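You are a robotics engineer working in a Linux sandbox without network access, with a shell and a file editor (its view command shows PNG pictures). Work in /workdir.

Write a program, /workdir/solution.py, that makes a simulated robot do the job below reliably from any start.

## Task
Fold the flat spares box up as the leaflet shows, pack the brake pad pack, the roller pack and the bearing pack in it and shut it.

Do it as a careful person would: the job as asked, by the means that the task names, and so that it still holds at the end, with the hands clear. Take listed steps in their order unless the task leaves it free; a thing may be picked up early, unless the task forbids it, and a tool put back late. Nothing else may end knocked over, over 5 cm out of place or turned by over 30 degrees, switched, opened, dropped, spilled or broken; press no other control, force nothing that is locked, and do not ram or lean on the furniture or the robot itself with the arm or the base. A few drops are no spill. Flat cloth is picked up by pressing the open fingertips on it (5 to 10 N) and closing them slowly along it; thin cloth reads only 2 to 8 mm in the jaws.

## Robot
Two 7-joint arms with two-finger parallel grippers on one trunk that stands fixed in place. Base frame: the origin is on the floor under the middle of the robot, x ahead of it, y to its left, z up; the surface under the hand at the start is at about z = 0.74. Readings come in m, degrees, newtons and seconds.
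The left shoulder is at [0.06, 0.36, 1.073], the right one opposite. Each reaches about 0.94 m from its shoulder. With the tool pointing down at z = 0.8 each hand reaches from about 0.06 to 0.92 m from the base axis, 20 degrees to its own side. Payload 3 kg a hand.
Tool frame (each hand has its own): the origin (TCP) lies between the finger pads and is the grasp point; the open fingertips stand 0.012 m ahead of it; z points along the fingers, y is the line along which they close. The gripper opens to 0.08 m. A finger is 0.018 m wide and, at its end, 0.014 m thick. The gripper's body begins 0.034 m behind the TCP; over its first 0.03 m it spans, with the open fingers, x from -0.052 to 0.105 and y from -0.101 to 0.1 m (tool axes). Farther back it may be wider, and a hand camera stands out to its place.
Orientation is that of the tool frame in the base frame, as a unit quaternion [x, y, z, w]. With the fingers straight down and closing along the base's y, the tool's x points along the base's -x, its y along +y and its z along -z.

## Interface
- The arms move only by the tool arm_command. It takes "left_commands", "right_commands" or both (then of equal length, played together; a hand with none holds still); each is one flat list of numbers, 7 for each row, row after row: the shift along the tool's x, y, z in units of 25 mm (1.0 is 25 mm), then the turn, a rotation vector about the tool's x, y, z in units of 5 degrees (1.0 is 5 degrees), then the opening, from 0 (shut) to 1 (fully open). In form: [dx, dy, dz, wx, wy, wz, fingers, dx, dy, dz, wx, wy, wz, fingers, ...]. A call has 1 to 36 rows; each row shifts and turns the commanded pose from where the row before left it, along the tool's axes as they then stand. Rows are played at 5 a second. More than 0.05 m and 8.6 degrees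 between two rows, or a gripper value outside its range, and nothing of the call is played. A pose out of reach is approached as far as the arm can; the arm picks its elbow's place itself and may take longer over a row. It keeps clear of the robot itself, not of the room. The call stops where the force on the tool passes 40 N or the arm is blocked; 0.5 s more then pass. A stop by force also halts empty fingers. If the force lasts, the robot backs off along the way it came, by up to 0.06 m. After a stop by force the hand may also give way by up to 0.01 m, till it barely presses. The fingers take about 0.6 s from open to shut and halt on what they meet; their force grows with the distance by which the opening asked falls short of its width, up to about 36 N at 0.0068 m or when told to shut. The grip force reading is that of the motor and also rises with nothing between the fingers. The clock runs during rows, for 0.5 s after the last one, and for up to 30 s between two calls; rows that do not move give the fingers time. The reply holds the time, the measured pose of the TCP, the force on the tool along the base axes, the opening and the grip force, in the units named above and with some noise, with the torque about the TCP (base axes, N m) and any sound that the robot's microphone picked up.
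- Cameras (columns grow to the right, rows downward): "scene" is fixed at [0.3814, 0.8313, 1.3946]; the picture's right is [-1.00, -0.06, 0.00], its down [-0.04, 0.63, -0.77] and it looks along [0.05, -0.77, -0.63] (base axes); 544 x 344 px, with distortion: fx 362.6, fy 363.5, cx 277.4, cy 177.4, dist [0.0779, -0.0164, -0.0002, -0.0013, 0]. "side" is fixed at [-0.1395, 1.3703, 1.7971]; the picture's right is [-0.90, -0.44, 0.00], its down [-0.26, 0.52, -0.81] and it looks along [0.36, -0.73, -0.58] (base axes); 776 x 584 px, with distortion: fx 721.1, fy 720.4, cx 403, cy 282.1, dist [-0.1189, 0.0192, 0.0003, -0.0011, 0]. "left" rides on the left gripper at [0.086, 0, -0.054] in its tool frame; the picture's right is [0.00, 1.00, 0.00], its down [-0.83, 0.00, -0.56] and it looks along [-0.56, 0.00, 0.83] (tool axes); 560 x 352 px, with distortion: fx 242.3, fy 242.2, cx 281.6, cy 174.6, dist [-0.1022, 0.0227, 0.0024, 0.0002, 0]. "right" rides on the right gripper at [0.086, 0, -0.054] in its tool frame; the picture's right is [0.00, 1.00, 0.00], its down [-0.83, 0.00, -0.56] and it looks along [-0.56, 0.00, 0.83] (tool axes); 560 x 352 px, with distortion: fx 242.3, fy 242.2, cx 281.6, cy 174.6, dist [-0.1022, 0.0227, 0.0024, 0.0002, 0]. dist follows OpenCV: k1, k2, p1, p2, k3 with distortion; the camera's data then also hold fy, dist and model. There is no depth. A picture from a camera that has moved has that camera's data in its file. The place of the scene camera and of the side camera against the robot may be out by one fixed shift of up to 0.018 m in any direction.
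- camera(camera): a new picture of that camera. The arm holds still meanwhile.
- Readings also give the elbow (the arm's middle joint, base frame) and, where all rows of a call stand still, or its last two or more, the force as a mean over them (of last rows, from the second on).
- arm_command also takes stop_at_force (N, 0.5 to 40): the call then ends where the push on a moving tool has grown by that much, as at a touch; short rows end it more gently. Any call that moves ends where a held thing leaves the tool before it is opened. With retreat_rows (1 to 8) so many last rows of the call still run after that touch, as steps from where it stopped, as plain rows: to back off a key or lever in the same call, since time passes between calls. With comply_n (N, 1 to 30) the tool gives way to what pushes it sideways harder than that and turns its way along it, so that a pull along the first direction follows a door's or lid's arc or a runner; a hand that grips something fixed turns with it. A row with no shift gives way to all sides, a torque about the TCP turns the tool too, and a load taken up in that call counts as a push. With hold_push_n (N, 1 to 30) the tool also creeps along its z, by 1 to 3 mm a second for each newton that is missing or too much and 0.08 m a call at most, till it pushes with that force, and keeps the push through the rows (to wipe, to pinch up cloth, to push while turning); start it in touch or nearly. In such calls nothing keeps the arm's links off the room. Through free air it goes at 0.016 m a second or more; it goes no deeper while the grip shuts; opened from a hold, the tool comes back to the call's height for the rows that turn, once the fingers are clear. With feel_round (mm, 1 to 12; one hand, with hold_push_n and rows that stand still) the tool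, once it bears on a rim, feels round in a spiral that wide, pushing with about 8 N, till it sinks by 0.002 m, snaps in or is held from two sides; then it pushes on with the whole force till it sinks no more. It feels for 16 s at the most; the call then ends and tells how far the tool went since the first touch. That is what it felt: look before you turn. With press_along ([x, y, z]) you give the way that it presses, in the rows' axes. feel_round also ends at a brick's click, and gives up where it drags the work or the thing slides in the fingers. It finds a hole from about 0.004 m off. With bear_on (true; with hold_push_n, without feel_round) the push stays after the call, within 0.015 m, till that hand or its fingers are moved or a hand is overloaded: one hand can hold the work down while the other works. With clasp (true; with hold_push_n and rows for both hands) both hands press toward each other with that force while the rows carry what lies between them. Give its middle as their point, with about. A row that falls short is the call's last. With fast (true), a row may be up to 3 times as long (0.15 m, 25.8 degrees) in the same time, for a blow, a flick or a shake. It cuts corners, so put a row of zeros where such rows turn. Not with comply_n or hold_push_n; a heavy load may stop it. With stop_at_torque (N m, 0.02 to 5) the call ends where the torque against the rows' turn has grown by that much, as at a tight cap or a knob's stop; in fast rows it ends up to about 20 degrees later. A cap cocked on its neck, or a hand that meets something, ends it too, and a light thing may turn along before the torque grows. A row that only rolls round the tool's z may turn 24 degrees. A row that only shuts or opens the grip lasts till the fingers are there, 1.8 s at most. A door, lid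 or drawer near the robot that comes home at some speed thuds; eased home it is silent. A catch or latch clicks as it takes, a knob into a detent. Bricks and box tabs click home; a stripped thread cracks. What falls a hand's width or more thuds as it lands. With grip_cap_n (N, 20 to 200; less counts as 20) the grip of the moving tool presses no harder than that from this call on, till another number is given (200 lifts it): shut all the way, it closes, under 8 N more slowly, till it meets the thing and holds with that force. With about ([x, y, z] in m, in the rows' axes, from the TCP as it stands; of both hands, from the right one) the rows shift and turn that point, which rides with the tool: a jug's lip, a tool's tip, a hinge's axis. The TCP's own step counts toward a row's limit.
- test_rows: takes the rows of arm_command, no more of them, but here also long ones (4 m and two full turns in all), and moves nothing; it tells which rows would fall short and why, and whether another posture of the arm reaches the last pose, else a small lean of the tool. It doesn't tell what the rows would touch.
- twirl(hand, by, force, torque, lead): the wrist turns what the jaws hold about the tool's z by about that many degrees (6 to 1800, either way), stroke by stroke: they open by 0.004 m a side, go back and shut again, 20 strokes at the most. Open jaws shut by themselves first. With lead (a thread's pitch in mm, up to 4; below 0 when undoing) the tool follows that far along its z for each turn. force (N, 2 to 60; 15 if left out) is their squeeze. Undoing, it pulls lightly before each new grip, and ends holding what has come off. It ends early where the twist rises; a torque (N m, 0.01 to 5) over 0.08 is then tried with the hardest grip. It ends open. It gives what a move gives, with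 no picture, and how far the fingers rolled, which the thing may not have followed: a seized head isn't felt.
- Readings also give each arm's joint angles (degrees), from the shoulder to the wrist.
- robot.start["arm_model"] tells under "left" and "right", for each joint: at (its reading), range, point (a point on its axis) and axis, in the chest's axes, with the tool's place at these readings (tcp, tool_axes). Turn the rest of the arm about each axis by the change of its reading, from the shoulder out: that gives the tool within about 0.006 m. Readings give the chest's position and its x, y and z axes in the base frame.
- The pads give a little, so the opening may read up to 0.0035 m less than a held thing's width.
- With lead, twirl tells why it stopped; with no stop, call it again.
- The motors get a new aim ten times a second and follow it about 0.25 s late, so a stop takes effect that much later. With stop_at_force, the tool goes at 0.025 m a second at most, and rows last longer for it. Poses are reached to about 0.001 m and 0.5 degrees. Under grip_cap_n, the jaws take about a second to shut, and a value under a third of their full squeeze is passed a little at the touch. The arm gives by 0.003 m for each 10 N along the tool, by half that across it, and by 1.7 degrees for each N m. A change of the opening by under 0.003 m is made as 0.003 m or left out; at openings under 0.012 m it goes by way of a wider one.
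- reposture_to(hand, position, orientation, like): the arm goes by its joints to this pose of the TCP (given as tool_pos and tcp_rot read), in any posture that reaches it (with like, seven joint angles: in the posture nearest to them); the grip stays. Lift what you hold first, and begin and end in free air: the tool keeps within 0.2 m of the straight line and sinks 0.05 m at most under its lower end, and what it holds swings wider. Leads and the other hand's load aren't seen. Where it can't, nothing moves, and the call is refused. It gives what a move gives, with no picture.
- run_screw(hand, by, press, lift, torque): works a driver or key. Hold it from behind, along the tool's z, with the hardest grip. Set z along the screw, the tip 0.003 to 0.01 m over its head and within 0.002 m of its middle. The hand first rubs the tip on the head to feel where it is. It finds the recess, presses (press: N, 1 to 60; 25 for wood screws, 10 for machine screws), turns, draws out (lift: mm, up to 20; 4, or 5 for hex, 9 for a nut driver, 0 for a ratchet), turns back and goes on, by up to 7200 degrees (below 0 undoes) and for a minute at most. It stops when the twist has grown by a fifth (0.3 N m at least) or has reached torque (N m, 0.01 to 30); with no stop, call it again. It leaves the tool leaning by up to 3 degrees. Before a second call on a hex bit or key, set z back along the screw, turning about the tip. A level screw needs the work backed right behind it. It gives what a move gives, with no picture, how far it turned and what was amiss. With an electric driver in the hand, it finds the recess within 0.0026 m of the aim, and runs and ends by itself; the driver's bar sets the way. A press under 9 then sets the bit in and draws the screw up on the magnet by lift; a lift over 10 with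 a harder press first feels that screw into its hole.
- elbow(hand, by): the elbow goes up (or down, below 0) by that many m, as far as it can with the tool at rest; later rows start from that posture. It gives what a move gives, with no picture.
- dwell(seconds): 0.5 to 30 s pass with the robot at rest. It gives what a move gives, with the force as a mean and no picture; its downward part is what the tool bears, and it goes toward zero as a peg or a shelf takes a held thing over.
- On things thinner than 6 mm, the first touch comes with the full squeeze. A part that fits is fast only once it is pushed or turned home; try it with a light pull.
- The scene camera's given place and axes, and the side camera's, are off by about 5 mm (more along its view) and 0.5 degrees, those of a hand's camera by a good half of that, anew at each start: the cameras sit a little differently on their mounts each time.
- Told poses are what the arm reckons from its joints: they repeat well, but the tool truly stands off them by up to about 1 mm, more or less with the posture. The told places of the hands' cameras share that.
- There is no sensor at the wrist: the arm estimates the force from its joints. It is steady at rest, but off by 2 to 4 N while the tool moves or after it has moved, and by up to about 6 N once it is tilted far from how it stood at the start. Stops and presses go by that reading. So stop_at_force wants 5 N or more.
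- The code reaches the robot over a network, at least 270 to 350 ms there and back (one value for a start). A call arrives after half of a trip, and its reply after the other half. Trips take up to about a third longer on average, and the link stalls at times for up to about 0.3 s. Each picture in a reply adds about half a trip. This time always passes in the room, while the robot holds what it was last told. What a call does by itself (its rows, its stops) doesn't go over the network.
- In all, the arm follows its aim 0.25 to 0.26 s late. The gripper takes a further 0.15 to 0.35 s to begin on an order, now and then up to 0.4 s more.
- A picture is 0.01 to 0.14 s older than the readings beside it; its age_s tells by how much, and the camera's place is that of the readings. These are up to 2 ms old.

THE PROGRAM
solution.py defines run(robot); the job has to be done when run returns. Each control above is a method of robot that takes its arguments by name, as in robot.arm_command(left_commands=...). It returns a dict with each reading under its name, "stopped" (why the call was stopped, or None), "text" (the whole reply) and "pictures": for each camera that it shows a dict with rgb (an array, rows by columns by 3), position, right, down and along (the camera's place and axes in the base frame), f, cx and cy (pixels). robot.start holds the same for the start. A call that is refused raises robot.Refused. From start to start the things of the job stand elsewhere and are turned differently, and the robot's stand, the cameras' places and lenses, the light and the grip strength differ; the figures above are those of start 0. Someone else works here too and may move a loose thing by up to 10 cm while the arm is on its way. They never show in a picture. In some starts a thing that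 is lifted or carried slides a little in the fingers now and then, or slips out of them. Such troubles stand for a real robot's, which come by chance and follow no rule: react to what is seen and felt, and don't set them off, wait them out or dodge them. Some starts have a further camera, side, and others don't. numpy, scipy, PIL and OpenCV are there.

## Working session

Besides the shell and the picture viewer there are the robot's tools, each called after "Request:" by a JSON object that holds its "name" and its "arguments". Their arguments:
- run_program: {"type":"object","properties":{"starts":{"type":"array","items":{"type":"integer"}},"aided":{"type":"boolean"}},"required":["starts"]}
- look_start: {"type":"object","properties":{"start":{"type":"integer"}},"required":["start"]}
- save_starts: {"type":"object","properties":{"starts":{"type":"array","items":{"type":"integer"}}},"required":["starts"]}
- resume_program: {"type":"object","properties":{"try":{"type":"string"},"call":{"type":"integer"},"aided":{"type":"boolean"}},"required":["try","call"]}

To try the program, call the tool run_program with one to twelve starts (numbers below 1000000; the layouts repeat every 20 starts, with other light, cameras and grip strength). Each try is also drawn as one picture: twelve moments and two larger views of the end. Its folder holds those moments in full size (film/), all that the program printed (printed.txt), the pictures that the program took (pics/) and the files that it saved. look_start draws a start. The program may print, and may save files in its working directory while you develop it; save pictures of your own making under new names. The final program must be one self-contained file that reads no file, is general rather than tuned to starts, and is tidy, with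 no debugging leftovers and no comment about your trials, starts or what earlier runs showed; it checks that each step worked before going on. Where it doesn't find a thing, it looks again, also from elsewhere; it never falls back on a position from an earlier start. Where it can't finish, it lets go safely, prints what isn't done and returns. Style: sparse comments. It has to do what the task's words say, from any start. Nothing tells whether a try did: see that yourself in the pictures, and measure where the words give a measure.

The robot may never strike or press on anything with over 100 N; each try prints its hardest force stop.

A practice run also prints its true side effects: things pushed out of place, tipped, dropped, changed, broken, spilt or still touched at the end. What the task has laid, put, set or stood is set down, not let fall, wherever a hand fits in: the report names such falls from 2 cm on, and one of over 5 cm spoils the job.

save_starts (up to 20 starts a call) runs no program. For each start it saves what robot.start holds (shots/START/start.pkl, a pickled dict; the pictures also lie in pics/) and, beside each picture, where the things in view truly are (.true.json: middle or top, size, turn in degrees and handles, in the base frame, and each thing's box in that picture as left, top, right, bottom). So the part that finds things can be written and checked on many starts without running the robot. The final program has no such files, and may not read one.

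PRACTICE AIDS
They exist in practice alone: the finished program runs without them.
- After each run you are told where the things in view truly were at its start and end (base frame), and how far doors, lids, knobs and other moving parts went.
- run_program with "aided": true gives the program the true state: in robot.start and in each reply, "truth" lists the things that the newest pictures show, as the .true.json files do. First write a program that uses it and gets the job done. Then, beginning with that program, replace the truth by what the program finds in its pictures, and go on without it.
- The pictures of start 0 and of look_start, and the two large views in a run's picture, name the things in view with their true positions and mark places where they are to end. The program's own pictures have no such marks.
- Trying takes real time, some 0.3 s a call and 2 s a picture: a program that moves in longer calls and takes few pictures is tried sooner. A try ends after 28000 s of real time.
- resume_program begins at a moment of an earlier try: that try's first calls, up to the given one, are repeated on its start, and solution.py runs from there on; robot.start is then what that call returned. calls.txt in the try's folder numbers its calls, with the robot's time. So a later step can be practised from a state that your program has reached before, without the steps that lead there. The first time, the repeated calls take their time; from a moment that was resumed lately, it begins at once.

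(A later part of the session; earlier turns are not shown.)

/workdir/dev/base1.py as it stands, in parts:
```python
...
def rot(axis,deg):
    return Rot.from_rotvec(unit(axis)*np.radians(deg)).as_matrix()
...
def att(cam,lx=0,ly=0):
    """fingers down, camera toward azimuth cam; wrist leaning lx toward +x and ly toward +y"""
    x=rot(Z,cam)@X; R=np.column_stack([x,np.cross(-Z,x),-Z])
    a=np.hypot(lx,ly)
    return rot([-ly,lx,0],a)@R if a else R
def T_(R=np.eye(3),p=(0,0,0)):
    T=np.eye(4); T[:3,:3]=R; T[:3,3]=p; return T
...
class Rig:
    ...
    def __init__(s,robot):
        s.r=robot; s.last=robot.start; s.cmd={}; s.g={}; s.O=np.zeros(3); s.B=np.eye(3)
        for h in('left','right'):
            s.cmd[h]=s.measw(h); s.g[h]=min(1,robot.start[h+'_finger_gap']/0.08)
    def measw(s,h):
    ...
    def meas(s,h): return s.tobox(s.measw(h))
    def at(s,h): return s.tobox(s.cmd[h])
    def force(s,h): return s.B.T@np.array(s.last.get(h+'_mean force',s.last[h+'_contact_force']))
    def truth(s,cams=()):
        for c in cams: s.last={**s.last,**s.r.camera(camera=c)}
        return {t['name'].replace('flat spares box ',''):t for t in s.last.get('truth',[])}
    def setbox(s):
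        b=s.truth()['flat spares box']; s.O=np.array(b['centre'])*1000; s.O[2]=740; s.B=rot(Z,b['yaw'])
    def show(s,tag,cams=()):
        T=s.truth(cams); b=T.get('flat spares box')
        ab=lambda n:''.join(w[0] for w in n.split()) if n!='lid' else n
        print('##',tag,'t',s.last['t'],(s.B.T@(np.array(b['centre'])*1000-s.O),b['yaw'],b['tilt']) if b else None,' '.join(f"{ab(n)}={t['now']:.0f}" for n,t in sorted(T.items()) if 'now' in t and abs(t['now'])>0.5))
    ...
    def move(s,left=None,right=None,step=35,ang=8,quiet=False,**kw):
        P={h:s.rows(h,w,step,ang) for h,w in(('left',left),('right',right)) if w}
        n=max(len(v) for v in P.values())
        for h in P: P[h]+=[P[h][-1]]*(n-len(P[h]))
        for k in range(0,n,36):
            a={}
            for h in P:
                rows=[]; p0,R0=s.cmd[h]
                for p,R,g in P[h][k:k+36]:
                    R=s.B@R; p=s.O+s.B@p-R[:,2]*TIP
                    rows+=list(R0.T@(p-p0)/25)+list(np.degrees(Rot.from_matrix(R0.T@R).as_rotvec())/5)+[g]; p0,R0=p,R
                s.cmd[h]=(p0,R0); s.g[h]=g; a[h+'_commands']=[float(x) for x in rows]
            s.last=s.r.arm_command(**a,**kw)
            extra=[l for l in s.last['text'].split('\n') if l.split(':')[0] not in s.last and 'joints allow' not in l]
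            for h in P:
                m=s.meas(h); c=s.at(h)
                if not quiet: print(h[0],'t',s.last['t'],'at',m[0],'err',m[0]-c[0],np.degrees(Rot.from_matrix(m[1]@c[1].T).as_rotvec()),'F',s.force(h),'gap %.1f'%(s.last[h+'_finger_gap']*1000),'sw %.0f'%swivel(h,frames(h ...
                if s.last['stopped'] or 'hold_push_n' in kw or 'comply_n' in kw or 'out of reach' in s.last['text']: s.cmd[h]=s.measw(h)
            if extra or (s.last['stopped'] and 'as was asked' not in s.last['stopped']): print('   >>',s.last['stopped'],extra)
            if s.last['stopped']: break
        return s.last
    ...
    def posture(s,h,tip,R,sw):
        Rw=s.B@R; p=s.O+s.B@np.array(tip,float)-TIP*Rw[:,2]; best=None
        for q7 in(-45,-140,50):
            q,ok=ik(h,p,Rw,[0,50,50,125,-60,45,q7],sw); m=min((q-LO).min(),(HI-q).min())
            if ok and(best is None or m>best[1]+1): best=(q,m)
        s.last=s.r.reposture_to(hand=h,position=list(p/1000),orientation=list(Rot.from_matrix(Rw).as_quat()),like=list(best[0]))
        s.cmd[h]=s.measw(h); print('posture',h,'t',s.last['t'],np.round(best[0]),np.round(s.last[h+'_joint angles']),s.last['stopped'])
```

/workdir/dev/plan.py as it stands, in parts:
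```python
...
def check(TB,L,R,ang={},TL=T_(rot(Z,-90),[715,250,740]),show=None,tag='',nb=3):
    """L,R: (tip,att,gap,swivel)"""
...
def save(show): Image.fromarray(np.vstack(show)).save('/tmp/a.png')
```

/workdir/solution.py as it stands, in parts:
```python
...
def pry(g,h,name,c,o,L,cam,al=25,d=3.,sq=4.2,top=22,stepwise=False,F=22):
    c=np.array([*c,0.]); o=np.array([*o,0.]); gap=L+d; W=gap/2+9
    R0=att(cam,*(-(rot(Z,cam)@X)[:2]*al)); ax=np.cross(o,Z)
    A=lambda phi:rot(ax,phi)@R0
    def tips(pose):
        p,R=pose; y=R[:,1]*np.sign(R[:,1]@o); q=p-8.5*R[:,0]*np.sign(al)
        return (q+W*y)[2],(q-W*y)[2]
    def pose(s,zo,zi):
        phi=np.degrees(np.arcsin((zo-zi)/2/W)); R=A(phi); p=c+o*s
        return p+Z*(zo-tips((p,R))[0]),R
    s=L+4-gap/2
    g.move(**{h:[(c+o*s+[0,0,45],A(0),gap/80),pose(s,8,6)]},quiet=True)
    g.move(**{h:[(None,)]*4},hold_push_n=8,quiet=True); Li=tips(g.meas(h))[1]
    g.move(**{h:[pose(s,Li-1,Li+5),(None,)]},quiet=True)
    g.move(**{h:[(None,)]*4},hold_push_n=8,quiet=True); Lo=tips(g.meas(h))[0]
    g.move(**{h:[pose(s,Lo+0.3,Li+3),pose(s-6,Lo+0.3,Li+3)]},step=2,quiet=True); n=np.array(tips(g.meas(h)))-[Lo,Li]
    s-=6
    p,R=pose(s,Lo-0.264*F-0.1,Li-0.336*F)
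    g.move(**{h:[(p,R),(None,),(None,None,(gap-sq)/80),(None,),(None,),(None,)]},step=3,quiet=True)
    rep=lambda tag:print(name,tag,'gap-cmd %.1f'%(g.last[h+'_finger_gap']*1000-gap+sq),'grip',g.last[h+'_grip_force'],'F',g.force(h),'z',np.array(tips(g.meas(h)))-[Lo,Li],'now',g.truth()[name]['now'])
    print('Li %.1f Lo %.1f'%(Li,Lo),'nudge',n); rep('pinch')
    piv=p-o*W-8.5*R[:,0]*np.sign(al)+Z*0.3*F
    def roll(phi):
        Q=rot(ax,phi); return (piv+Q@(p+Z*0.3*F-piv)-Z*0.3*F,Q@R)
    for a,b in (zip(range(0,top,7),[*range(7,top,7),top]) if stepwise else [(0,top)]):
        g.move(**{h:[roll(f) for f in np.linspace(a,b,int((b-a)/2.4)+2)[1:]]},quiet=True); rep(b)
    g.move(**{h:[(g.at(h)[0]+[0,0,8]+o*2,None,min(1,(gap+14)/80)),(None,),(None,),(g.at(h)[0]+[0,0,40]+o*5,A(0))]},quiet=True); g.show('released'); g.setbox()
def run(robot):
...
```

View /workdir/runs/014_start2/film.png

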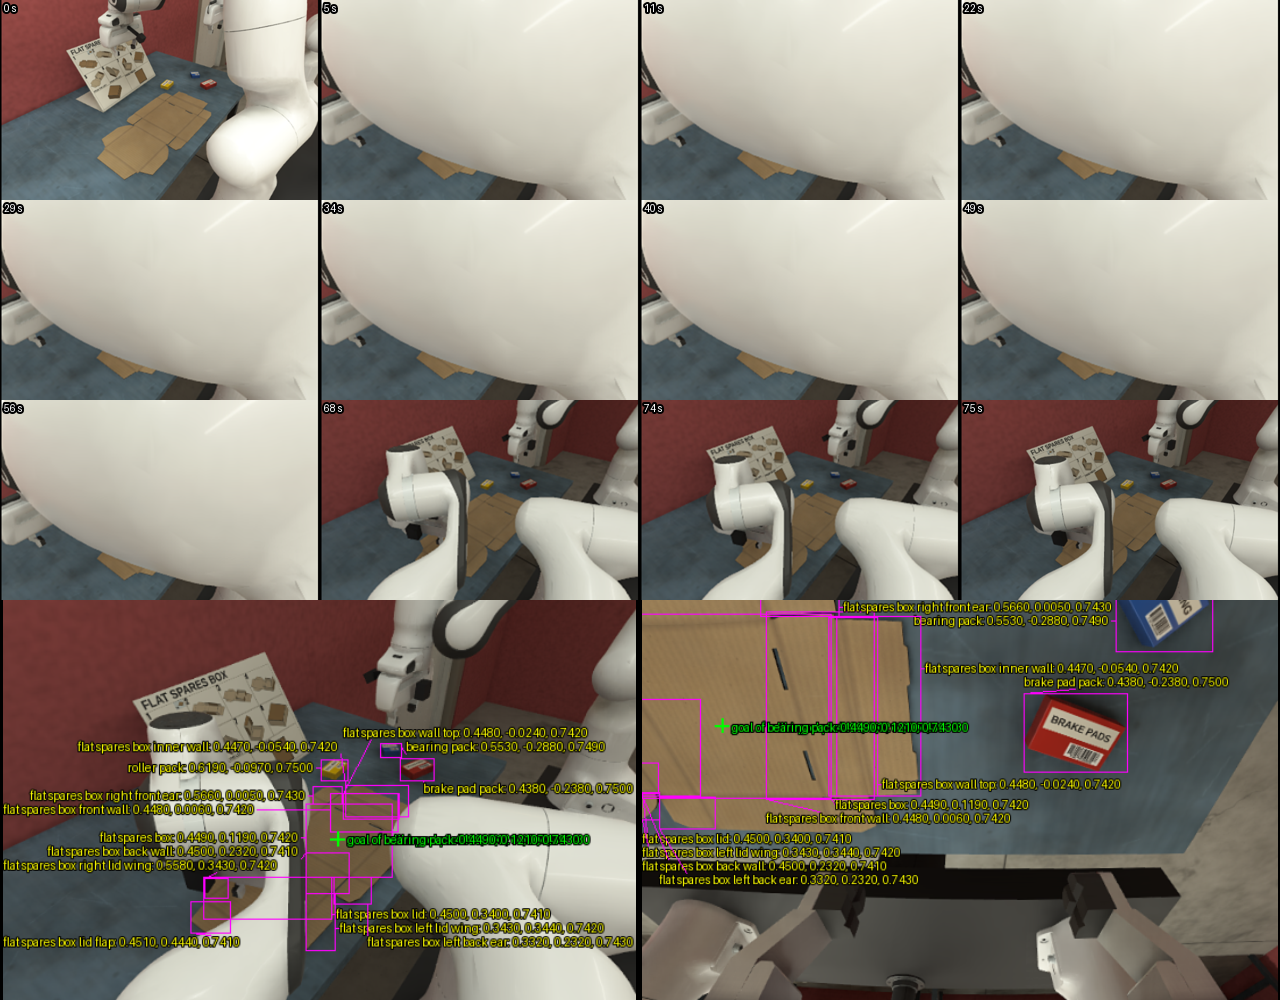

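```bash
cd /workdir; cat > /tmp/pry.py <<'E'
def pry(g,h,name,c,o,L,cam,al=25,d=3.,sq=4.2,tops=(22,),F=22,lev=None):
    c=np.array([*c,0.]); o=np.array([*o,0.]); gap=L+d; W=gap/2+5
    R0=att(cam,*(-(rot(Z,cam)@X)[:2]*al)); ax=np.cross(o,Z)
    A=lambda phi:rot(ax,phi)@R0
    def tips(pose,W=W):
        p,R=pose; y=R[:,1]*np.sign(R[:,1]@o); q=p-8.5*R[:,0]*np.sign(al)
        return (q+W*y)[2],(q-W*y)[2]
    def pose(s,zo,zi):
        phi=np.degrees(np.arcsin((zo-zi)/2/W)); R=A(phi); p=c+o*s
        return p+Z*(zo-tips((p,R))[0]),R
    s=L+4-gap/2
    g.move(**{h:[(c+o*s+[0,0,45],A(0),gap/80),pose(s,8,6)]},quiet=True)
    if lev is None:
        g.move(**{h:[(None,)]*4},hold_push_n=8,quiet=True); Li=tips(g.meas(h))[1]
        g.move(**{h:[pose(s,Li-1,Li+5),(None,)]},quiet=True)
        g.move(**{h:[(None,)]*4},hold_push_n=8,quiet=True); Lo=tips(g.meas(h))[0]
    else: Lo,Li=lev
    g.move(**{h:[pose(s,Lo+0.3,Li+3),pose(s-6,Lo+0.3,Li+3)]},step=2,quiet=True); n=np.array(tips(g.meas(h)))-[Lo,Li]
    s-=6
    p,R=pose(s,Lo-0.264*F-0.1,Li-0.336*F)
    g.move(**{h:[(p,R),(None,),(None,None,(gap-sq)/80),(None,),(None,),(None,)]},step=3,quiet=True)
    def rep(tag):
        gp=g.last[h+'_finger_gap']*1000; b=g.truth()['flat spares box']
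        print(name,tag,'gap %.1f'%(gp-gap+sq),'F',g.force(h),'pred %.1f'%np.degrees(np.arcsin((tips(g.meas(h),gp/2)[0]-Lo)/L)),'now',g.truth()[name]['now'],'s %.1f'%((g.meas(h)[0]-c)@o),'box %.0f'%(g.B.T@(np.array(b['centre'])*1000-g.O)@o))
    rep('pinch')
    piv=p-o*W-8.5*R[:,0]*np.sign(al)+Z*0.3*F
    def roll(phi):
        Q=rot(ax,phi); return (piv+Q@(p+Z*0.3*F-piv)-Z*0.3*F,Q@R)
    for a,b in zip((0,*tops),tops):
        g.move(**{h:[roll(f) for f in np.linspace(a,b,int((b-a)/2.4)+2)[1:]]},quiet=True); rep(b)
        if g.truth()[name]['now']<b/2: break
    g.move(**{h:[(g.at(h)[0]+[0,0,8]+o*2,None,min(1,(gap+14)/80)),(None,),(None,),(g.at(h)[0]+[0,0,40]+o*5,A(0))]},quiet=True); g.show('released'); g.setbox()
    return Lo,Li
E
cat > /tmp/e.py <<'E'
def run(robot):
    g=Rig(robot); g.setbox()
    g.posture('left',[45,250,250],att(0,0,0),30); g.posture('right',[-100,-100,200],att(90,0,0),40)
    lev=pry(g,'right','left side',(-91.5,0),(-1,0),53.5,90,tops=(14,16,18,20,22,24))
    pry(g,'right','left side',(-91.5,0),(-1,0),53.5,90,tops=(14,20,24),lev=lev)
    pry(g,'right','left side',(-91.5,0),(-1,0),53.5,90,tops=(14,20,26,30),lev=lev,al=0.01,sq=5)
    lev=pry(g,'right','right side',(91.5,0),(1,0),53.5,90,tops=(14,17,20,22,24),sq=3.2,F=12)
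    pry(g,'right','right side',(91.5,0),(1,0),53.5,90,tops=(14,20,26,30),lev=lev,al=0.01,sq=5)
E
cat dev/base1.py /tmp/pry.py /tmp/e.py > solution.py
```

```text
(no output)
```

Request:
{"name": "run_program", "arguments": {"starts": [2], "aided": true}}

```text
start 2: the program ran to its end; ended at 85 s after 44 calls; force stops 1, the hardest at 40 N; side effects: none; picture: runs/015_start2/film.png
truly, at the start (base frame, m): flat spares box middle [0.449, 0.109, 0.741], turned -1.0 degrees; brake pad pack middle [0.438, -0.238, 0.75], turned -107.0 degrees; flat spares box inside top [0.449, 0.111, 0.743], turned -1.0 degrees; roller pack middle [0.619, -0.097, 0.75], turned -84.0 degrees; bearing pack middle [0.553, -0.288, 0.749], turned -136.0 degrees; leaflet middle [0.822, 0.07, 0.873], turned -86.0 degrees; flat spares box right side middle [0.568, 0.108, 0.741], turned to 0.0 degrees (shut 90.0, open 0.0); flat spares box right back ear middle [0.569, 0.221, 0.741], turned to 0.0 degrees (shut 90.0, open 0.0); flat spares box right front ear middle [0.566, -0.004, 0.741], turned to -0.0 degrees (shut 90.0, open 0.0); flat spares box right lid wing middle [0.559, 0.333, 0.741], turned to 0.0 degrees (shut 90.0, open 0.0); flat spares box inner wall middle [0.448, -0.063, 0.741], turned to -0.0 degrees (shut 90.0, open 0.0); flat spares box back wall middle [0.451, 0.223, 0.741], turned to -0.0 degrees (shut 90.0, open 0.0); flat spares box wall top middle [0.448, -0.034, 0.741], turned to -0.0 degrees (shut 90.0, open 0.0); flat spares box front wall middle [0.448, -0.004, 0.741], turned to -0.0 degrees (shut 90.0, open 0.0); flat spares box lid middle [0.452, 0.331, 0.741], turned to 0.0 degrees (shut 90.0, open 0.0); flat spares box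 left front ear middle [0.33, -0.002, 0.741], turned to -0.0 degrees (shut 90.0, open 0.0)
truly, at the end (base frame, m): flat spares box middle [0.462, 0.111, 0.742], turned -1.0 degrees; brake pad pack middle [0.438, -0.238, 0.75], turned -107.0 degrees; flat spares box inside top [0.462, 0.113, 0.743], turned -1.0 degrees; roller pack middle [0.619, -0.097, 0.75], turned -84.0 degrees; bearing pack middle [0.553, -0.288, 0.749], turned -136.0 degrees; flat spares box right side middle [0.58, 0.11, 0.744], turned to 5.3 degrees (shut 90.0, open 0.0); flat spares box right back ear middle [0.582, 0.222, 0.744], turned to 0.4 degrees (shut 90.0, open 0.0); flat spares box right front ear middle [0.579, -0.003, 0.744], turned to 0.2 degrees (shut 90.0, open 0.0); flat spares box back wall middle [0.464, 0.224, 0.742], turned to -0.0 degrees (shut 90.0, open 0.0); flat spares box front wall middle [0.461, -0.002, 0.742], turned to 0.0 degrees (shut 90.0, open 0.0); flat spares box wall top middle [0.46, -0.032, 0.742], turned to 0.0 degrees (shut 90.0, open 0.0); flat spares box inner wall middle [0.46, -0.061, 0.742], turned to 0.0 degrees (shut 90.0, open 0.0); leaflet middle [0.822, 0.07, 0.873], turned -86.0 degrees; flat spares box right lid wing middle [0.573, 0.334, 0.742], turned to 0.1 degrees (shut 90.0, open 0.0); flat spares box left side middle [0.345, 0.113, 0.747], turned to 12.1 degrees (shut 90.0, open 0.0); flat spares box lid middle [0.465, 0.332, 0.741], turned to 0.0 degrees (shut 90.0, open 0.0)
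truly, parts that move: flat spares box right side turns from 90 (shut) to 0 (open) degrees: 0 at the start, 0 to 22.4 on the way, 5.3 at the end; flat spares box right back ear turns from 90 (shut) to 0 (open) degrees: 0 at the start, 0 to 0.4 on the way, 0.4 at the end; flat spares box right front ear turns from 90 (shut) to 0 (open) degrees: -0 at the start, -0 to 0.2 on the way, 0.2 at the end; flat spares box right lid wing turns from 90 (shut) to 0 (open) degrees: 0 at the start, 0 to 0.1 on the way, 0.1 at the end; flat spares box inner wall turns from 90 (shut) to 0 (open) degrees: -0 at the start, -0 to -0 on the way, 0 at the end; flat spares box back wall turns from 90 (shut) to 0 (open) degrees: -0 at the start, -0 to 0.1 on the way, -0 at the end; flat spares box wall top turns from 90 (shut) to 0 (open) degrees: -0 at the start, -0 to -0 on the way, 0 at the end; flat spares box front wall turns from 90 (shut) to 0 (open) degrees: -0 at the start, -0 to 0.1 on the way, 0 at the end
posture left t 5.0 [-113.   31.  115.  143.  -34.   57. -155.] [-110.   35.  113.  142.  -38.   59. -152.] None
posture right t 10.6 [ -41.   39.   95.  138.  -49.   57. -182.] [ -41.   40.   95.  138.  -49.   57. -182.] None
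left side pinch gap 2.3 F [-7.1 -3.4 22.9] pred -0.1 now 0.1 s 24.3 box -1
left side 14 gap 1.8 F [-5.2 -5.3 22.5] pred 14.7 now 15.0 s 22.0 box -2
left side 16 gap 1.8 F [-4.5 -3.  20.5] pred 17.0 now 16.9 s 21.3 box -2
left side 18 gap 1.5 F [-3.9 -3.5 21.2] pred 19.2 now 19.1 s 20.7 box -2
left side 20 gap 1.3 F [-2.7 -3.  23. ] pred 21.7 now 21.5 s 20.0 box -2
left side 22 gap 1.0 F [-3.8 -2.3 21.8] pred 23.7 now 23.7 s 19.5 box -2
left side 24 gap -1.6 F [-0.9 -2.  22. ] pred 25.5 now 5.7 s 17.6 box -2
## released t 30.6 (array([8. , 1.1, 2. ]), 0.0, 0) ls=6
left side pinch gap 2.6 F [-5.8 -1.2 22.6] pred -0.2 now 5.7 s 24.8 box 0
left side 14 gap 1.8 F [-7.7 -2.  19.1] pred 14.4 now 20.4 s 22.7 box -1
left side 20 gap 1.5 F [-5.4 -2.8 23.4] pred 21.5 now 27.7 s 21.0 box -1
left side 24 gap 1.0 F [-4.1 -2.1 22.8] pred 26.6 now 32.5 s 19.8 box -1
## released t 42.7 (array([7., 0., 1.]), 0.0, 0) ls=11
   >> stopped in row 7 (right hand): the force on the tool passed its limit at 40 N (the readings are from after the stop); the commanded pose is now the measured one []
left side pinch gap -0.5 F [-7.2 -5.7 22.7] pred -0.1 now 11.5 s 23.5 box -4
left side 14 gap -0.5 F [ 1.4  1.4 15.8] pred 15.5 now 19.3 s 21.2 box -5
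left side 20 gap -0.8 F [-0.7 -0.3 18. ] pred 22.6 now 23.3 s 20.2 box -5
left side 26 gap -1.8 F [ 0.2  0.4 19.4] pred 30.0 now 12.2 s 18.2 box -5
## released t 55.7 (array([11., -1.,  2.]), 0.0, 0) ls=12
right side pinch gap 1.8 F [ 2.6  1.  13.6] pred -0.2 now 0.0 s 25.2 box 0
right side 14 gap -0.0 F [ 1.   0.3 11.4] pred 15.0 now 0.0 s 22.3 box 0
## released t 71.0 (array([-5.,  2.,  2.]), 0.0, 0) ls=12
right side pinch gap 2.3 F [ 0.8 -2.5 17.2] pred -0.3 now 0.3 s 25.4 box 0
right side 14 gap 1.8 F [ 4.1 -1.5 17.6] pred 14.9 now 15.1 s 24.5 box 0
right side 20 gap 1.3 F [ 2.2 -3.6 16.2] pred 22.4 now 22.4 s 23.3 box 0
right side 26 gap -1.3 F [-2.  -3.5 20.4] pred 29.5 now 5.2 s 20.8 box 0
## released t 84.5 (array([-8.,  0.,  2.]), -1.0, 0) ls=12 rs=5
```

```bash
cd /workdir; head -12 runs/015_start2/printed.txt
```

```text
posture left t 5.0 [-113.   31.  115.  143.  -34.   57. -155.] [-110.   35.  113.  142.  -38.   59. -152.] None
posture right t 10.6 [ -41.   39.   95.  138.  -49.   57. -182.] [ -41.   40.   95.  138.  -49.   57. -182.] None
left side pinch gap 2.3 F [-7.1 -3.4 22.9] pred -0.1 now 0.1 s 24.3 box -1
left side 14 gap 1.8 F [-5.2 -5.3 22.5] pred 14.7 now 15.0 s 22.0 box -2
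left side 16 gap 1.8 F [-4.5 -3.  20.5] pred 17.0 now 16.9 s 21.3 box -2
left side 18 gap 1.5 F [-3.9 -3.5 21.2] pred 19.2 now 19.1 s 20.7 box -2
left side 20 gap 1.3 F [-2.7 -3.  23. ] pred 21.7 now 21.5 s 20.0 box -2
left side 22 gap 1.0 F [-3.8 -2.3 21.8] pred 23.7 now 23.7 s 19.5 box -2
left side 24 gap -1.6 F [-0.9 -2.  22. ] pred 25.5 now 5.7 s 17.6 box -2
## released t 30.6 (array([8. , 1.1, 2. ]), 0.0, 0) ls=6
left side pinch gap 2.6 F [-5.8 -1.2 22.6] pred -0.2 now 5.7 s 24.8 box 0
left side 14 gap 1.8 F [-7.7 -2.  19.1] pred 14.4 now 20.4 s 22.7 box -1
```

```bash
cd /workdir; cat > /tmp/e.py <<'E'
def run(robot):
    g=Rig(robot); g.truth(['scene','side']); g.setbox()
    y=-45
    g.move(right=[([-100,-150,200],att(90))],quiet=True)
    g.posture('right',[-160,-150,200],att(170,0,0),40); g.posture('left',[45,120,220],att(0,0,0),60)
    def pose(th,r=None,back=0):
        lean=np.interp(th,[0,40,90,130],[20,20,5,0]); r=r or np.interp(th,[0,40,70],[51,49,43])
        b=np.radians(th-np.interp(th,[0,50,75],[6,6,2]))
        R=att(180,-lean,0)
        return (np.array([-91.5-r*np.cos(b)-back,y,1.4+r*np.sin(b)])+8.5*R[:,0],R,0)
    g.move(left=[([45,40,100],att(0,10,0),0.75),([45,40,12],)],right=[([-175,y,100],att(180,-20,0),0),pose(12,back=15)],quiet=True)
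    g.move(left=[(None,)]*6,hold_push_n=20,bear_on=True,quiet=True)
    now=12
    for a in [30,45,60,75,90,105,120,135,150,165]:
        g.move(right=[pose(b) for b in [*np.arange(now,a,6),a,a]],step=10,quiet=True); T=g.truth(); top=T['left side']['now']; F=g.force('right')
        g.move(right=[pose(b,back=3) for b in np.arange(a,max(a-55,10),-8)],step=10,quiet=True); now=g.truth()['left side']['now']; F0=g.force('right')
        g.last=robot.dwell(seconds=4); T=g.truth(); print(a,'top',top,'F',F,F0,'set',now,T['left side']['now'],T['flat spares box']['centre'],T['flat spares box']['yaw'])
        now=max(a-55,10)
    g.last=robot.dwell(seconds=30); g.show('30s')
E
cat dev/base1.py /tmp/pry.py /tmp/e.py > solution.py
```

```text
(no output)
```

Request:
{"name": "resume_program", "arguments": {"try": "015_start2", "call": 44, "aided": true}}

```text
start 2: the program ran to its end; ended at 236 s after 38 calls; force stops 1, the hardest at 40 N; side effects: spares box is still touched; spares box left side is still touched; picture: runs/016_start2/film.png
truly, at the start (base frame, m): flat spares box middle [0.449, 0.109, 0.741], turned -1.0 degrees; brake pad pack middle [0.438, -0.238, 0.75], turned -107.0 degrees; flat spares box inside top [0.449, 0.111, 0.743], turned -1.0 degrees; roller pack middle [0.619, -0.097, 0.75], turned -84.0 degrees; bearing pack middle [0.553, -0.288, 0.749], turned -136.0 degrees; leaflet middle [0.822, 0.07, 0.873], turned -86.0 degrees; flat spares box right side middle [0.568, 0.108, 0.741], turned to 0.0 degrees (shut 90.0, open 0.0); flat spares box right back ear middle [0.569, 0.221, 0.741], turned to 0.0 degrees (shut 90.0, open 0.0); flat spares box right front ear middle [0.566, -0.004, 0.741], turned to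 -0.0 degrees (shut 90.0, open 0.0); flat spares box right lid wing middle [0.559, 0.333, 0.741], turned to 0.0 degrees (shut 90.0, open 0.0); flat spares box inner wall middle [0.448, -0.063, 0.741], turned to -0.0 degrees (shut 90.0, open 0.0); flat spares box back wall middle [0.451, 0.223, 0.741], turned to -0.0 degrees (shut 90.0, open 0.0); flat spares box wall top middle [0.448, -0.034, 0.741], turned to -0.0 degrees (shut 90.0, open 0.0); flat spares box front wall middle [0.448, -0.004, 0.741], turned to -0.0 degrees (shut 90.0, open 0.0); flat spares box lid middle [0.452, 0.331, 0.741], turned to 0.0 degrees (shut 90.0, open 0.0); flat spares box left front ear middle [0.33, -0.002, 0.741], turned to -0.0 degrees (shut 90.0, open 0.0)
truly, at the end (base frame, m): flat spares box middle [0.464, 0.11, 0.741], turned 0.0 degrees; brake pad pack middle [0.438, -0.238, 0.75], turned -107.0 degrees; flat spares box inside top [0.464, 0.111, 0.743], turned 0.0 degrees; roller pack middle [0.619, -0.097, 0.75], turned -84.0 degrees; bearing pack middle [0.553, -0.288, 0.749], turned -136.0 degrees; flat spares box left side middle [0.382, 0.11, 0.766], turned to 111.0 degrees (shut 90.0, open 0.0); flat spares box left front ear middle [0.369, 0.001, 0.771], turned to -26.9 degrees (shut 90.0, open 0.0); flat spares box right side middle [0.582, 0.109, 0.744], turned to 5.4 degrees (shut 90.0, open 0.0); flat spares box back wall middle [0.465, 0.223, 0.741], turned to 0.2 degrees (shut 90.0, open 0.0); flat spares box right back ear middle [0.582, 0.221, 0.744], turned to 0.3 degrees (shut 90.0, open 0.0); flat spares box front wall middle [0.463, -0.004, 0.742], turned to 0.0 degrees (shut 90.0, open 0.0); flat spares box wall top middle [0.463, -0.033, 0.742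], turned to 0.0 degrees (shut 90.0, open 0.0); flat spares box left back ear middle [0.37, 0.219, 0.771], turned to -28.3 degrees (shut 90.0, open 0.0); flat spares box inner wall middle [0.463, -0.063, 0.742], turned to 0.0 degrees (shut 90.0, open 0.0); flat spares box right front ear middle [0.581, -0.004, 0.744], turned to 0.2 degrees (shut 90.0, open 0.0); flat spares box lid middle [0.465, 0.331, 0.742], turned to -0.2 degrees (shut 90.0, open 0.0)
truly, parts that move: flat spares box right side turns from 90 (shut) to 0 (open) degrees: 0 at the start, 0 to 22.4 on the way, 5.4 at the end; flat spares box right back ear turns from 90 (shut) to 0 (open) degrees: 0 at the start, 0 to 0.4 on the way, 0.3 at the end; flat spares box right front ear turns from 90 (shut) to 0 (open) degrees: -0 at the start, -0 to 0.2 on the way, 0.2 at the end; flat spares box right lid wing turns from 90 (shut) to 0 (open) degrees: 0 at the start, 0 to 0.1 on the way, 0.1 at the end; flat spares box inner wall turns from 90 (shut) to 0 (open) degrees: -0 at the start, -0 to -0 on the way, 0 at the end; flat spares box back wall turns from 90 (shut) to 0 (open) degrees: -0 at the start, -0 to 0.2 on the way, 0.2 at the end; flat spares box wall top turns from 90 (shut) to 0 (open) degrees: -0 at the start, -0 to -0 on the way, 0 at the end; flat spares box front wall turns from 90 (shut) to 0 (open) degrees: -0 at the start, -0 to 0.1 on the way, 0 at the end
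posture right t 95.9 [-56.  41. 108. 150. -49.  56. 100.] [-57.  40. 108. 150. -48.  55.  99.] None
posture left t 97.9 [ -75.   58.   99.  136.  -61.   73. -122.] [ -76.   57.   99.  136.  -60.   72. -123.] None
30 top 26.5 F [-2.4  0.5 -4.2] [ 1.3  0.1 -1.7] set 11.3 11.3 [0.463, 0.111, 0.741] -1.0
45 top 38.3 F [-6.5 -1.3 -0.5] [ 0.5  0.5 -0.7] set 15.1 15.1 [0.463, 0.11, 0.741] -1.0
60 top 56.1 F [-4.2  0.5  1.3] [ 0.1  1.5 -2.2] set 26.0 26.0 [0.464, 0.11, 0.741] 0.0
75 top 72.7 F [-2.9  0.1  0.2] [-0.2 -0.3 -2.4] set 35.2 35.2 [0.464, 0.11, 0.741] 0.0
90 top 85.3 F [-3.1  0.5  1.3] [ 1.5  0.8 -2.1] set 42.3 42.3 [0.464, 0.11, 0.741] 0.0
105 top 100.8 F [-2.7  0.2 -0.9] [ 0.7  1.  -1.6] set 51.3 51.4 [0.464, 0.11, 0.741] 0.0
120 top 115.7 F [-2.1  0.4  1. ] [ 1.8  0.5 -1.3] set 67.9 67.5 [0.464, 0.11, 0.741] 0.0
135 top 131.4 F [-1.5  0.4  1.1] [ 2.1  1.3 -1.1] set 80.9 80.7 [0.464, 0.11, 0.741] 0.0
150 top 142.8 F [-5.1 -2.   7.1] [ 2.   0.5 -1.3] set 95.5 95.4 [0.464, 0.11, 0.741] 0.0
165 top 153.8 F [-7.5 -4.6 15.8] [0.7 0.3 0.8] set 110.9 110.9 [0.464, 0.11, 0.741] 0.0
## 30s t 235.5 (array([ 2., -1.,  1.]), 0.0, 0) lbe=-28 lfe=-27 ls=111 rs=5
```

```bash
cd /workdir; sed -n '44,90p' runs/016_start2/calls.txt | awk '{printf "%s:%s:%s  ",$1,$2,substr($4,1,3)}'; cat > /tmp/e.py <<'E'
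def run(robot):
    g=Rig(robot); g.truth(['scene','side']); g.setbox()
    y=-45
    def pose(th,r=None,back=0):
        lean=np.interp(th,[0,40,90,130],[20,20,5,0]); r=r or np.interp(th,[0,40,70],[51,49,43])
        b=np.radians(th-np.interp(th,[0,50,75],[6,6,2]))
        R=att(180,-lean,0)
        return (np.array([-91.5-r*np.cos(b)-back,y,1.4+r*np.sin(b)])+8.5*R[:,0],R,0)
    now=50
    for a,n,t in [(120,1,0),(120,4,0),(120,1,30),(120,1,90),(138,1,0),(143,1,0),(148,1,0),(153,1,0)]:
        for k in range(n):
            g.move(right=[pose(b) for b in [*np.arange(now,a,8),a,a]],step=10,quiet=True); T=g.truth(); top=T['left side']['now']; F=g.force('right'); e=T['left front ear']['now']
            for _ in range(t//30): g.last=robot.dwell(seconds=30)
            F1=g.force('right')
            g.move(right=[pose(b,back=3) for b in np.arange(a,40,-10)],step=10,quiet=True); T=g.truth(); F0=g.force('right')
        print(a,n,t,'top',top,'ear',e,'F',F,F1,F0,'set',T['left side']['now'],T['left front ear']['now'])
    g.last=robot.dwell(seconds=30); g.show('30s')
E
cat dev/base1.py /tmp/pry.py /tmp/e.py > solution.py
```

```text
44:84.5:arm  45:84.8:cam  46:85.3:cam  47:88.1:arm  48:95.9:rep  49:97.9:rep  50:100.9:arm  51:102.9:arm  52:104.9:arm  53:106.3:arm  54:111.1:dwe  55:113.6:arm  56:115.4:arm  57:120.2:dwe  58:123.2:arm  59:125.5:arm  60:130.3:dwe  61:133.7:arm  62:135.9:arm  63:140.7:dwe  64:144.3:arm  65:146.5:arm  66:151.3:dwe  67:155.0:arm  68:157.2:arm  69:162.1:dwe  70:165.7:arm  71:167.9:arm  72:172.7:dwe  73:176.3:arm  74:178.6:arm  75:183.3:dwe  76:187.0:arm  77:189.2:arm  78:194.0:dwe  79:197.6:arm  80:199.8:arm  81:204.7:dwe  82:235.5:dwe  
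```

Request:
{"name": "resume_program", "arguments": {"try": "016_start2", "call": 69, "aided": true}}

```text
start 2: the program ran to its end; ended at 382 s after 29 calls; force stops 0; side effects: spares box is still touched; picture: runs/017_start2/film.png
truly, at the start (base frame, m): flat spares box middle [0.449, 0.109, 0.741], turned -1.0 degrees; brake pad pack middle [0.438, -0.238, 0.75], turned -107.0 degrees; flat spares box inside top [0.449, 0.111, 0.743], turned -1.0 degrees; roller pack middle [0.619, -0.097, 0.75], turned -84.0 degrees; bearing pack middle [0.553, -0.288, 0.749], turned -136.0 degrees; leaflet middle [0.822, 0.07, 0.873], turned -86.0 degrees; flat spares box right side middle [0.568, 0.108, 0.741], turned to 0.0 degrees (shut 90.0, open 0.0); flat spares box right back ear middle [0.569, 0.221, 0.741], turned to 0.0 degrees (shut 90.0, open 0.0); flat spares box right front ear middle [0.566, -0.004, 0.741], turned to -0.0 degrees (shut 90.0, open 0.0); flat spares box right lid wing middle [0.559, 0.333, 0.741], turned to 0.0 degrees (shut 90.0, open 0.0); flat spares box inner wall middle [0.448, -0.063, 0.741], turned to -0.0 degrees (shut 90.0, open 0.0); flat spares box back wall middle [0.451, 0.223, 0.741], turned to -0.0 degrees (shut 90.0, open 0.0); flat spares box wall top middle [0.448, -0.034, 0.741], turned to -0.0 degrees (shut 90.0, open 0.0); flat spares box front wall middle [0.448, -0.004, 0.741], turned to -0.0 degrees (shut 90.0, open 0.0); flat spares box lid middle [0.452, 0.331, 0.741], turned to 0.0 degrees (shut 90.0, open 0.0); flat spares box left front ear middle [0.33, -0.002, 0.741], turned to -0.0 degrees (shut 90.0, open 0.0)
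truly, at the end (base frame, m): flat spares box middle [0.464, 0.109, 0.741], turned 0.0 degrees; brake pad pack middle [0.438, -0.238, 0.75], turned -107.0 degrees; flat spares box inside top [0.464, 0.111, 0.743], turned 0.0 degrees; roller pack middle [0.619, -0.097, 0.75], turned -84.0 degrees; bearing pack middle [0.553, -0.288, 0.749], turned -136.0 degrees; flat spares box left side middle [0.37, 0.109, 0.768], turned to 84.4 degrees (shut 90.0, open 0.0); flat spares box left front ear middle [0.363, -0.002, 0.767], turned to -13.1 degrees (shut 90.0, open 0.0); flat spares box right side middle [0.582, 0.109, 0.744], turned to 5.5 degrees (shut 90.0, open 0.0); flat spares box back wall middle [0.464, 0.222, 0.742], turned to 0.2 degrees (shut 90.0, open 0.0); flat spares box right back ear middle [0.582, 0.221, 0.744], turned to 0.3 degrees (shut 90.0, open 0.0); flat spares box front wall middle [0.463, -0.004, 0.742], turned to -0.0 degrees (shut 90.0, open 0.0); flat spares box left back ear middle [0.363, 0.221, 0.767], turned to -13.0 degrees (shut 90.0, open 0.0); flat spares box right front ear middle [0.581, -0.004, 0.744], turned to 0.1 degrees (shut 90.0, open 0.0); flat spares box wall top middle [0.463, -0.034, 0.742], turned to 0.0 degrees (shut 90.0, open 0.0); flat spares box lid middle [0.464, 0.33, 0.742], turned to -0.2 degrees (shut 90.0, open 0.0); flat spares box inner wall middle [0.463, -0.063, 0.742], turned to 0.0 degrees (shut 90.0, open 0.0)
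truly, parts that move: flat spares box right side turns from 90 (shut) to 0 (open) degrees: 0 at the start, 0 to 5.5 on the way, 5.5 at the end; flat spares box right back ear turns from 90 (shut) to 0 (open) degrees: 0 at the start, 0 to 0.4 on the way, 0.3 at the end; flat spares box right front ear turns from 90 (shut) to 0 (open) degrees: -0 at the start, -0 to 0.2 on the way, 0.1 at the end; flat spares box right lid wing turns from 90 (shut) to 0 (open) degrees: 0 at the start, 0 to 0.1 on the way, 0.1 at the end; flat spares box inner wall turns from 90 (shut) to 0 (open) degrees: -0 at the start, -0 to -0 on the way, 0 at the end; flat spares box back wall turns from 90 (shut) to 0 (open) degrees: -0 at the start, -0 to 0.2 on the way, 0.2 at the end; flat spares box wall top turns from 90 (shut) to 0 (open) degrees: -0 at the start, -0 to -0 on the way, 0 at the end; flat spares box front wall turns from 90 (shut) to 0 (open) degrees: -0 at the start, -0 to 0.1 on the way, -0 at the end
120 1 0 top 120.4 ear -0.0 F [-2.4 -1.  -0.2] [-2.4 -1.  -0.2] [ 0.4  0.8 -0.8] set 61.4 -0.0
120 4 0 top 121.3 ear -0.0 F [-1.6  1.   0.1] [-1.6  1.   0.1] [ 1.3 -0.5 -1.4] set 69.6 -0.0
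120 1 30 top 121.6 ear -0.0 F [-1.4 -0.6  0.1] [-0.7 -0.8  0.3] [ 1.3  1.1 -0.7] set 71.8 -0.0
120 1 90 top 121.7 ear -0.0 F [-1.   1.   1.2] [-1.1  0.6  1.5] [ 0.1  0.9 -1.3] set 71.8 -0.0
138 1 0 top 137.4 ear -5.1 F [-3.5 -1.1  3.3] [-3.5 -1.1  3.3] [ 0.4 -1.5 -2.3] set 76.2 -1.1
143 1 0 top 140.8 ear -12.0 F [-5.  -1.8  4.2] [-5.  -1.8  4.2] [ 1.6  0.5 -1.2] set 79.4 -0.7
148 1 0 top 144.1 ear -19.5 F [-7.3 -2.9  9.2] [-7.3 -2.9  9.2] [-0.1  1.5 -1.5] set 82.0 -6.9
153 1 0 top 147.7 ear -28.4 F [-10.3  -4.3  11.2] [-10.3  -4.3  11.2] [ 0.3  0.7 -1.8] set 84.5 -13.1
## 30s t 382.1 (array([ 0., -1.,  1.]), 0.0, 0) lbe=-13 lfe=-13 ls=84 rs=6
```

```bash
cd /workdir; cat > /tmp/t.py <<'E'
import sys; sys.path.insert(0,'/workdir/dev')
from plan import *
show=[]
def pose(sg,th,y,al=20,gap=76):
    r=53.5 if th<70 else 43
    c=np.array([sg*(91.5+r*np.cos(np.radians(th))),y,1.4+r*np.sin(np.radians(th))])
    R=att(90*sg,3*sg,al*sg); yy=R[:,1]*np.sign(R[0,1]*sg)
    return c-yy*gap/2-8.5*R[:,0],R,gap
for xc,yc,xl in((385,100,715),(450,100,780),(520,100,890),(385,30,715)):
  TB=T_(np.eye(3),[xc,yc,740]); TL=T_(rot(Z,-90),[xl,200,740])
  for th in(0,90,138):
    check(TB,(*pose(1,th,35),50),(*pose(-1,th,-35),40),{'ls':th,'rs':th},TL,show if xc==450 and th!=90 else None,f'{xc} {th}')
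save(show)
E
python3 /tmp/t.py
```

```text
385 0 qL [-46  60  56 133 -71  28 -27] qR [  -5   52   51  135 -108   22   45]
    arms [(49.2, 'l.body', 'r.body')] env [(26.4, 'l.cam', 'E.table'), (26.6, 'r.cam', 'E.table')] box []
385 90 qL [-55  55  64 144 -73  29 -22] qR [-13  49  56 135 -92  22  27]
    arms [(21.3, 'l.block', 'r.body'), (21.3, 'l.body', 'r.block')] env [] box []
385 138 qL [-54  55  61 147 -81  27 -15] qR [-12  51  53 131 -90  21  22]
    arms [(14.1, 'l.block', 'r.block'), (20.7, 'l.block', 'r.body')] env [] box []
450 0 qL [-42  62  56 122 -61  32 -37] qR [ -8  53  49 130 -99  21  30]
    arms [(49.2, 'l.body', 'r.body')] env [(26.4, 'l.cam', 'E.table'), (26.4, 'r.cam', 'E.table')] box []
450 90 qL [-50  57  63 134 -64  32 -31] qR [-14  50  54 129 -82  22  13]
    arms [(21.3, 'l.block', 'r.body'), (21.3, 'l.body', 'r.block')] env [] box []
450 138 qL [-51  57  61 138 -70  29 -26] qR [-12  53  51 124 -79  21   7]
    arms [(14.1, 'l.block', 'r.block'), (20.7, 'l.block', 'r.body')] env [] box []
520 0 qL [-36  65  55 109 -52  36 -46] qR [ -9  55  48 123 -86  20  14]
    arms [(49.3, 'l.body', 'r.body')] env [(26.4, 'l.cam', 'E.table'), (26.4, 'r.cam', 'E.table')] box []
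520 90 qL [-44  59  61 122 -55  36 -40] qR [-13  53  52 121 -70  23  -3]
    arms [(21.3, 'l.block', 'r.body'), (21.3, 'l.body', 'r.block')] env [] box []
520 138 qL [-46  59  60 127 -60  33 -36] qR [-11  55  49 116 -66  23  -9]
    arms [(14.1, 'l.block', 'r.block'), (20.7, 'l.block', 'r.body')] env [] box []
385 0 qL [-35  62  55 127 -71  28 -20] qR [ -17   49   52  143 -117   22   47]
    arms [(49.2, 'l.body', 'r.body')] env [(26.4, 'l.cam', 'E.table'), (26.6, 'r.cam', 'E.table')] box []
385 90 qL [-42  57  63 138 -73  29 -13] qR [-26  46  59 143 -98  21  26]
    arms [(21.3, 'l.block', 'r.body'), (21.3, 'l.body', 'r.block')] env [] box []
385 138 qL [-41  57  60 141 -81  27  -6] qR [-24  49  55 139 -96  20  21]
    arms [(14.1, 'l.block', 'r.block'), (20.7, 'l.body', 'r.block')] env [] box []
```

View /tmp/a.png

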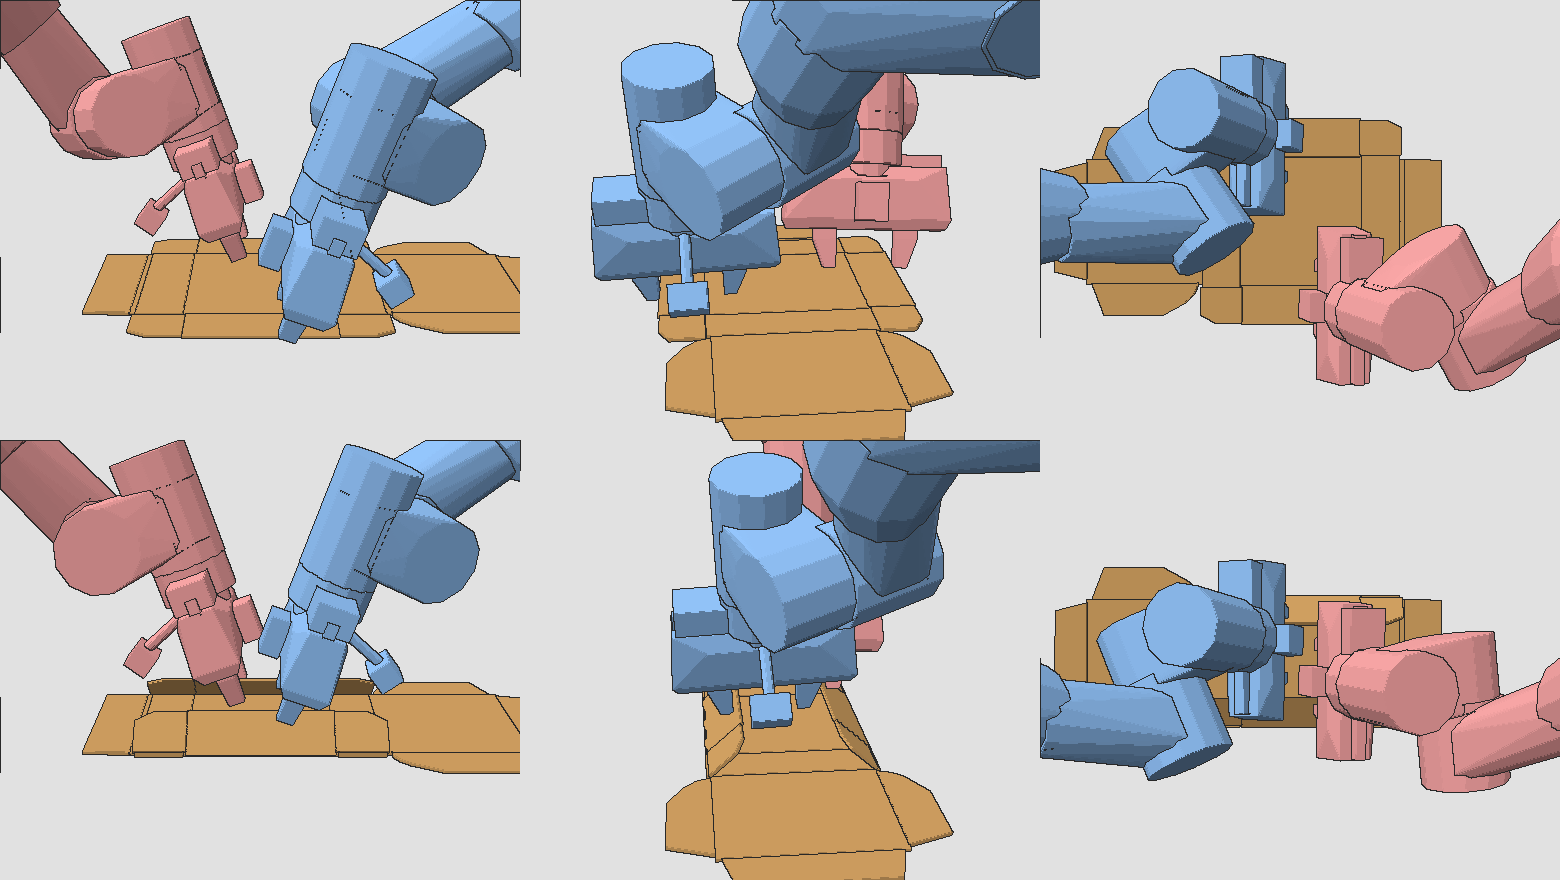

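```bash
cd /workdir; cat > /tmp/e.py <<'E'
SG={'left':1,'right':-1}
def run(robot):
    g=Rig(robot); g.setbox()
    gap=76; lev={h:0 for h in SG}
    def pad(h,x,z):
        sg=SG[h]; R=att(90*sg,3.5*sg,20*sg); yy=R[:,1]*np.sign(R[0,1]*sg)
        return np.array([sg*x,sg*38,z+lev[h]])-yy*gap/2-8.5*R[:,0],R,gap/80
    both=lambda pts,**kw:g.move(**{h:[pad(h,*p) for p in pts] for h in SG},quiet=True,**kw)
    err=lambda:np.array([(g.meas(h)[0]-g.at(h)[0])[0]*SG[h] for h in SG])
    g.posture('left',[100,120,220],att(90,0,10),50); g.posture('right',[-100,-100,200],att(-90,0,-10),40)
    both([(153,60),(153,7)])
    for h in SG:
        g.move(**{h:[(None,)]*4},hold_push_n=8,quiet=True); lev[h]=g.meas(h)[0][2]-pad(h,153,0)[0][2]
    print(lev)
    both([(153,0.2),(148,0.2)],step=2); e0=err(); print(e0)
    for x in np.arange(146.5,141,-0.5):
        both([(x,0.2)]); e=err(); print(x,e,'F',g.force('left'),g.force('right'))
        if (e-e0).sum()>1.2: break
    def arc(th):
        r=53.5-np.interp(th,[70,95],[0,11]); c,s=np.cos(np.radians(th)),np.sin(np.radians(th))
        return 91.5+(x-145)*np.interp(th,[0,70,95],[1,1,0])+r*c+1.4*s,1.6+r*s-1.4*c
    for a,b in[(0,10),(10,30),(30,70),(70,95),(95,120),(120,140)]:
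        both([arc(t) for t in np.linspace(a,b,2+(b-a)//(3 if a<10 else 6))[1:]]); g.show(b); print(err(),g.force('left'),g.force('right'))
    g.last=robot.dwell(seconds=8)
    both([arc(t) for t in range(135,95,-8)]+[(96,45),(108,50),(108,90)],step=8); g.show('released')
E
cat dev/base1.py /tmp/e.py > solution.py
```

```text
(no output)
```

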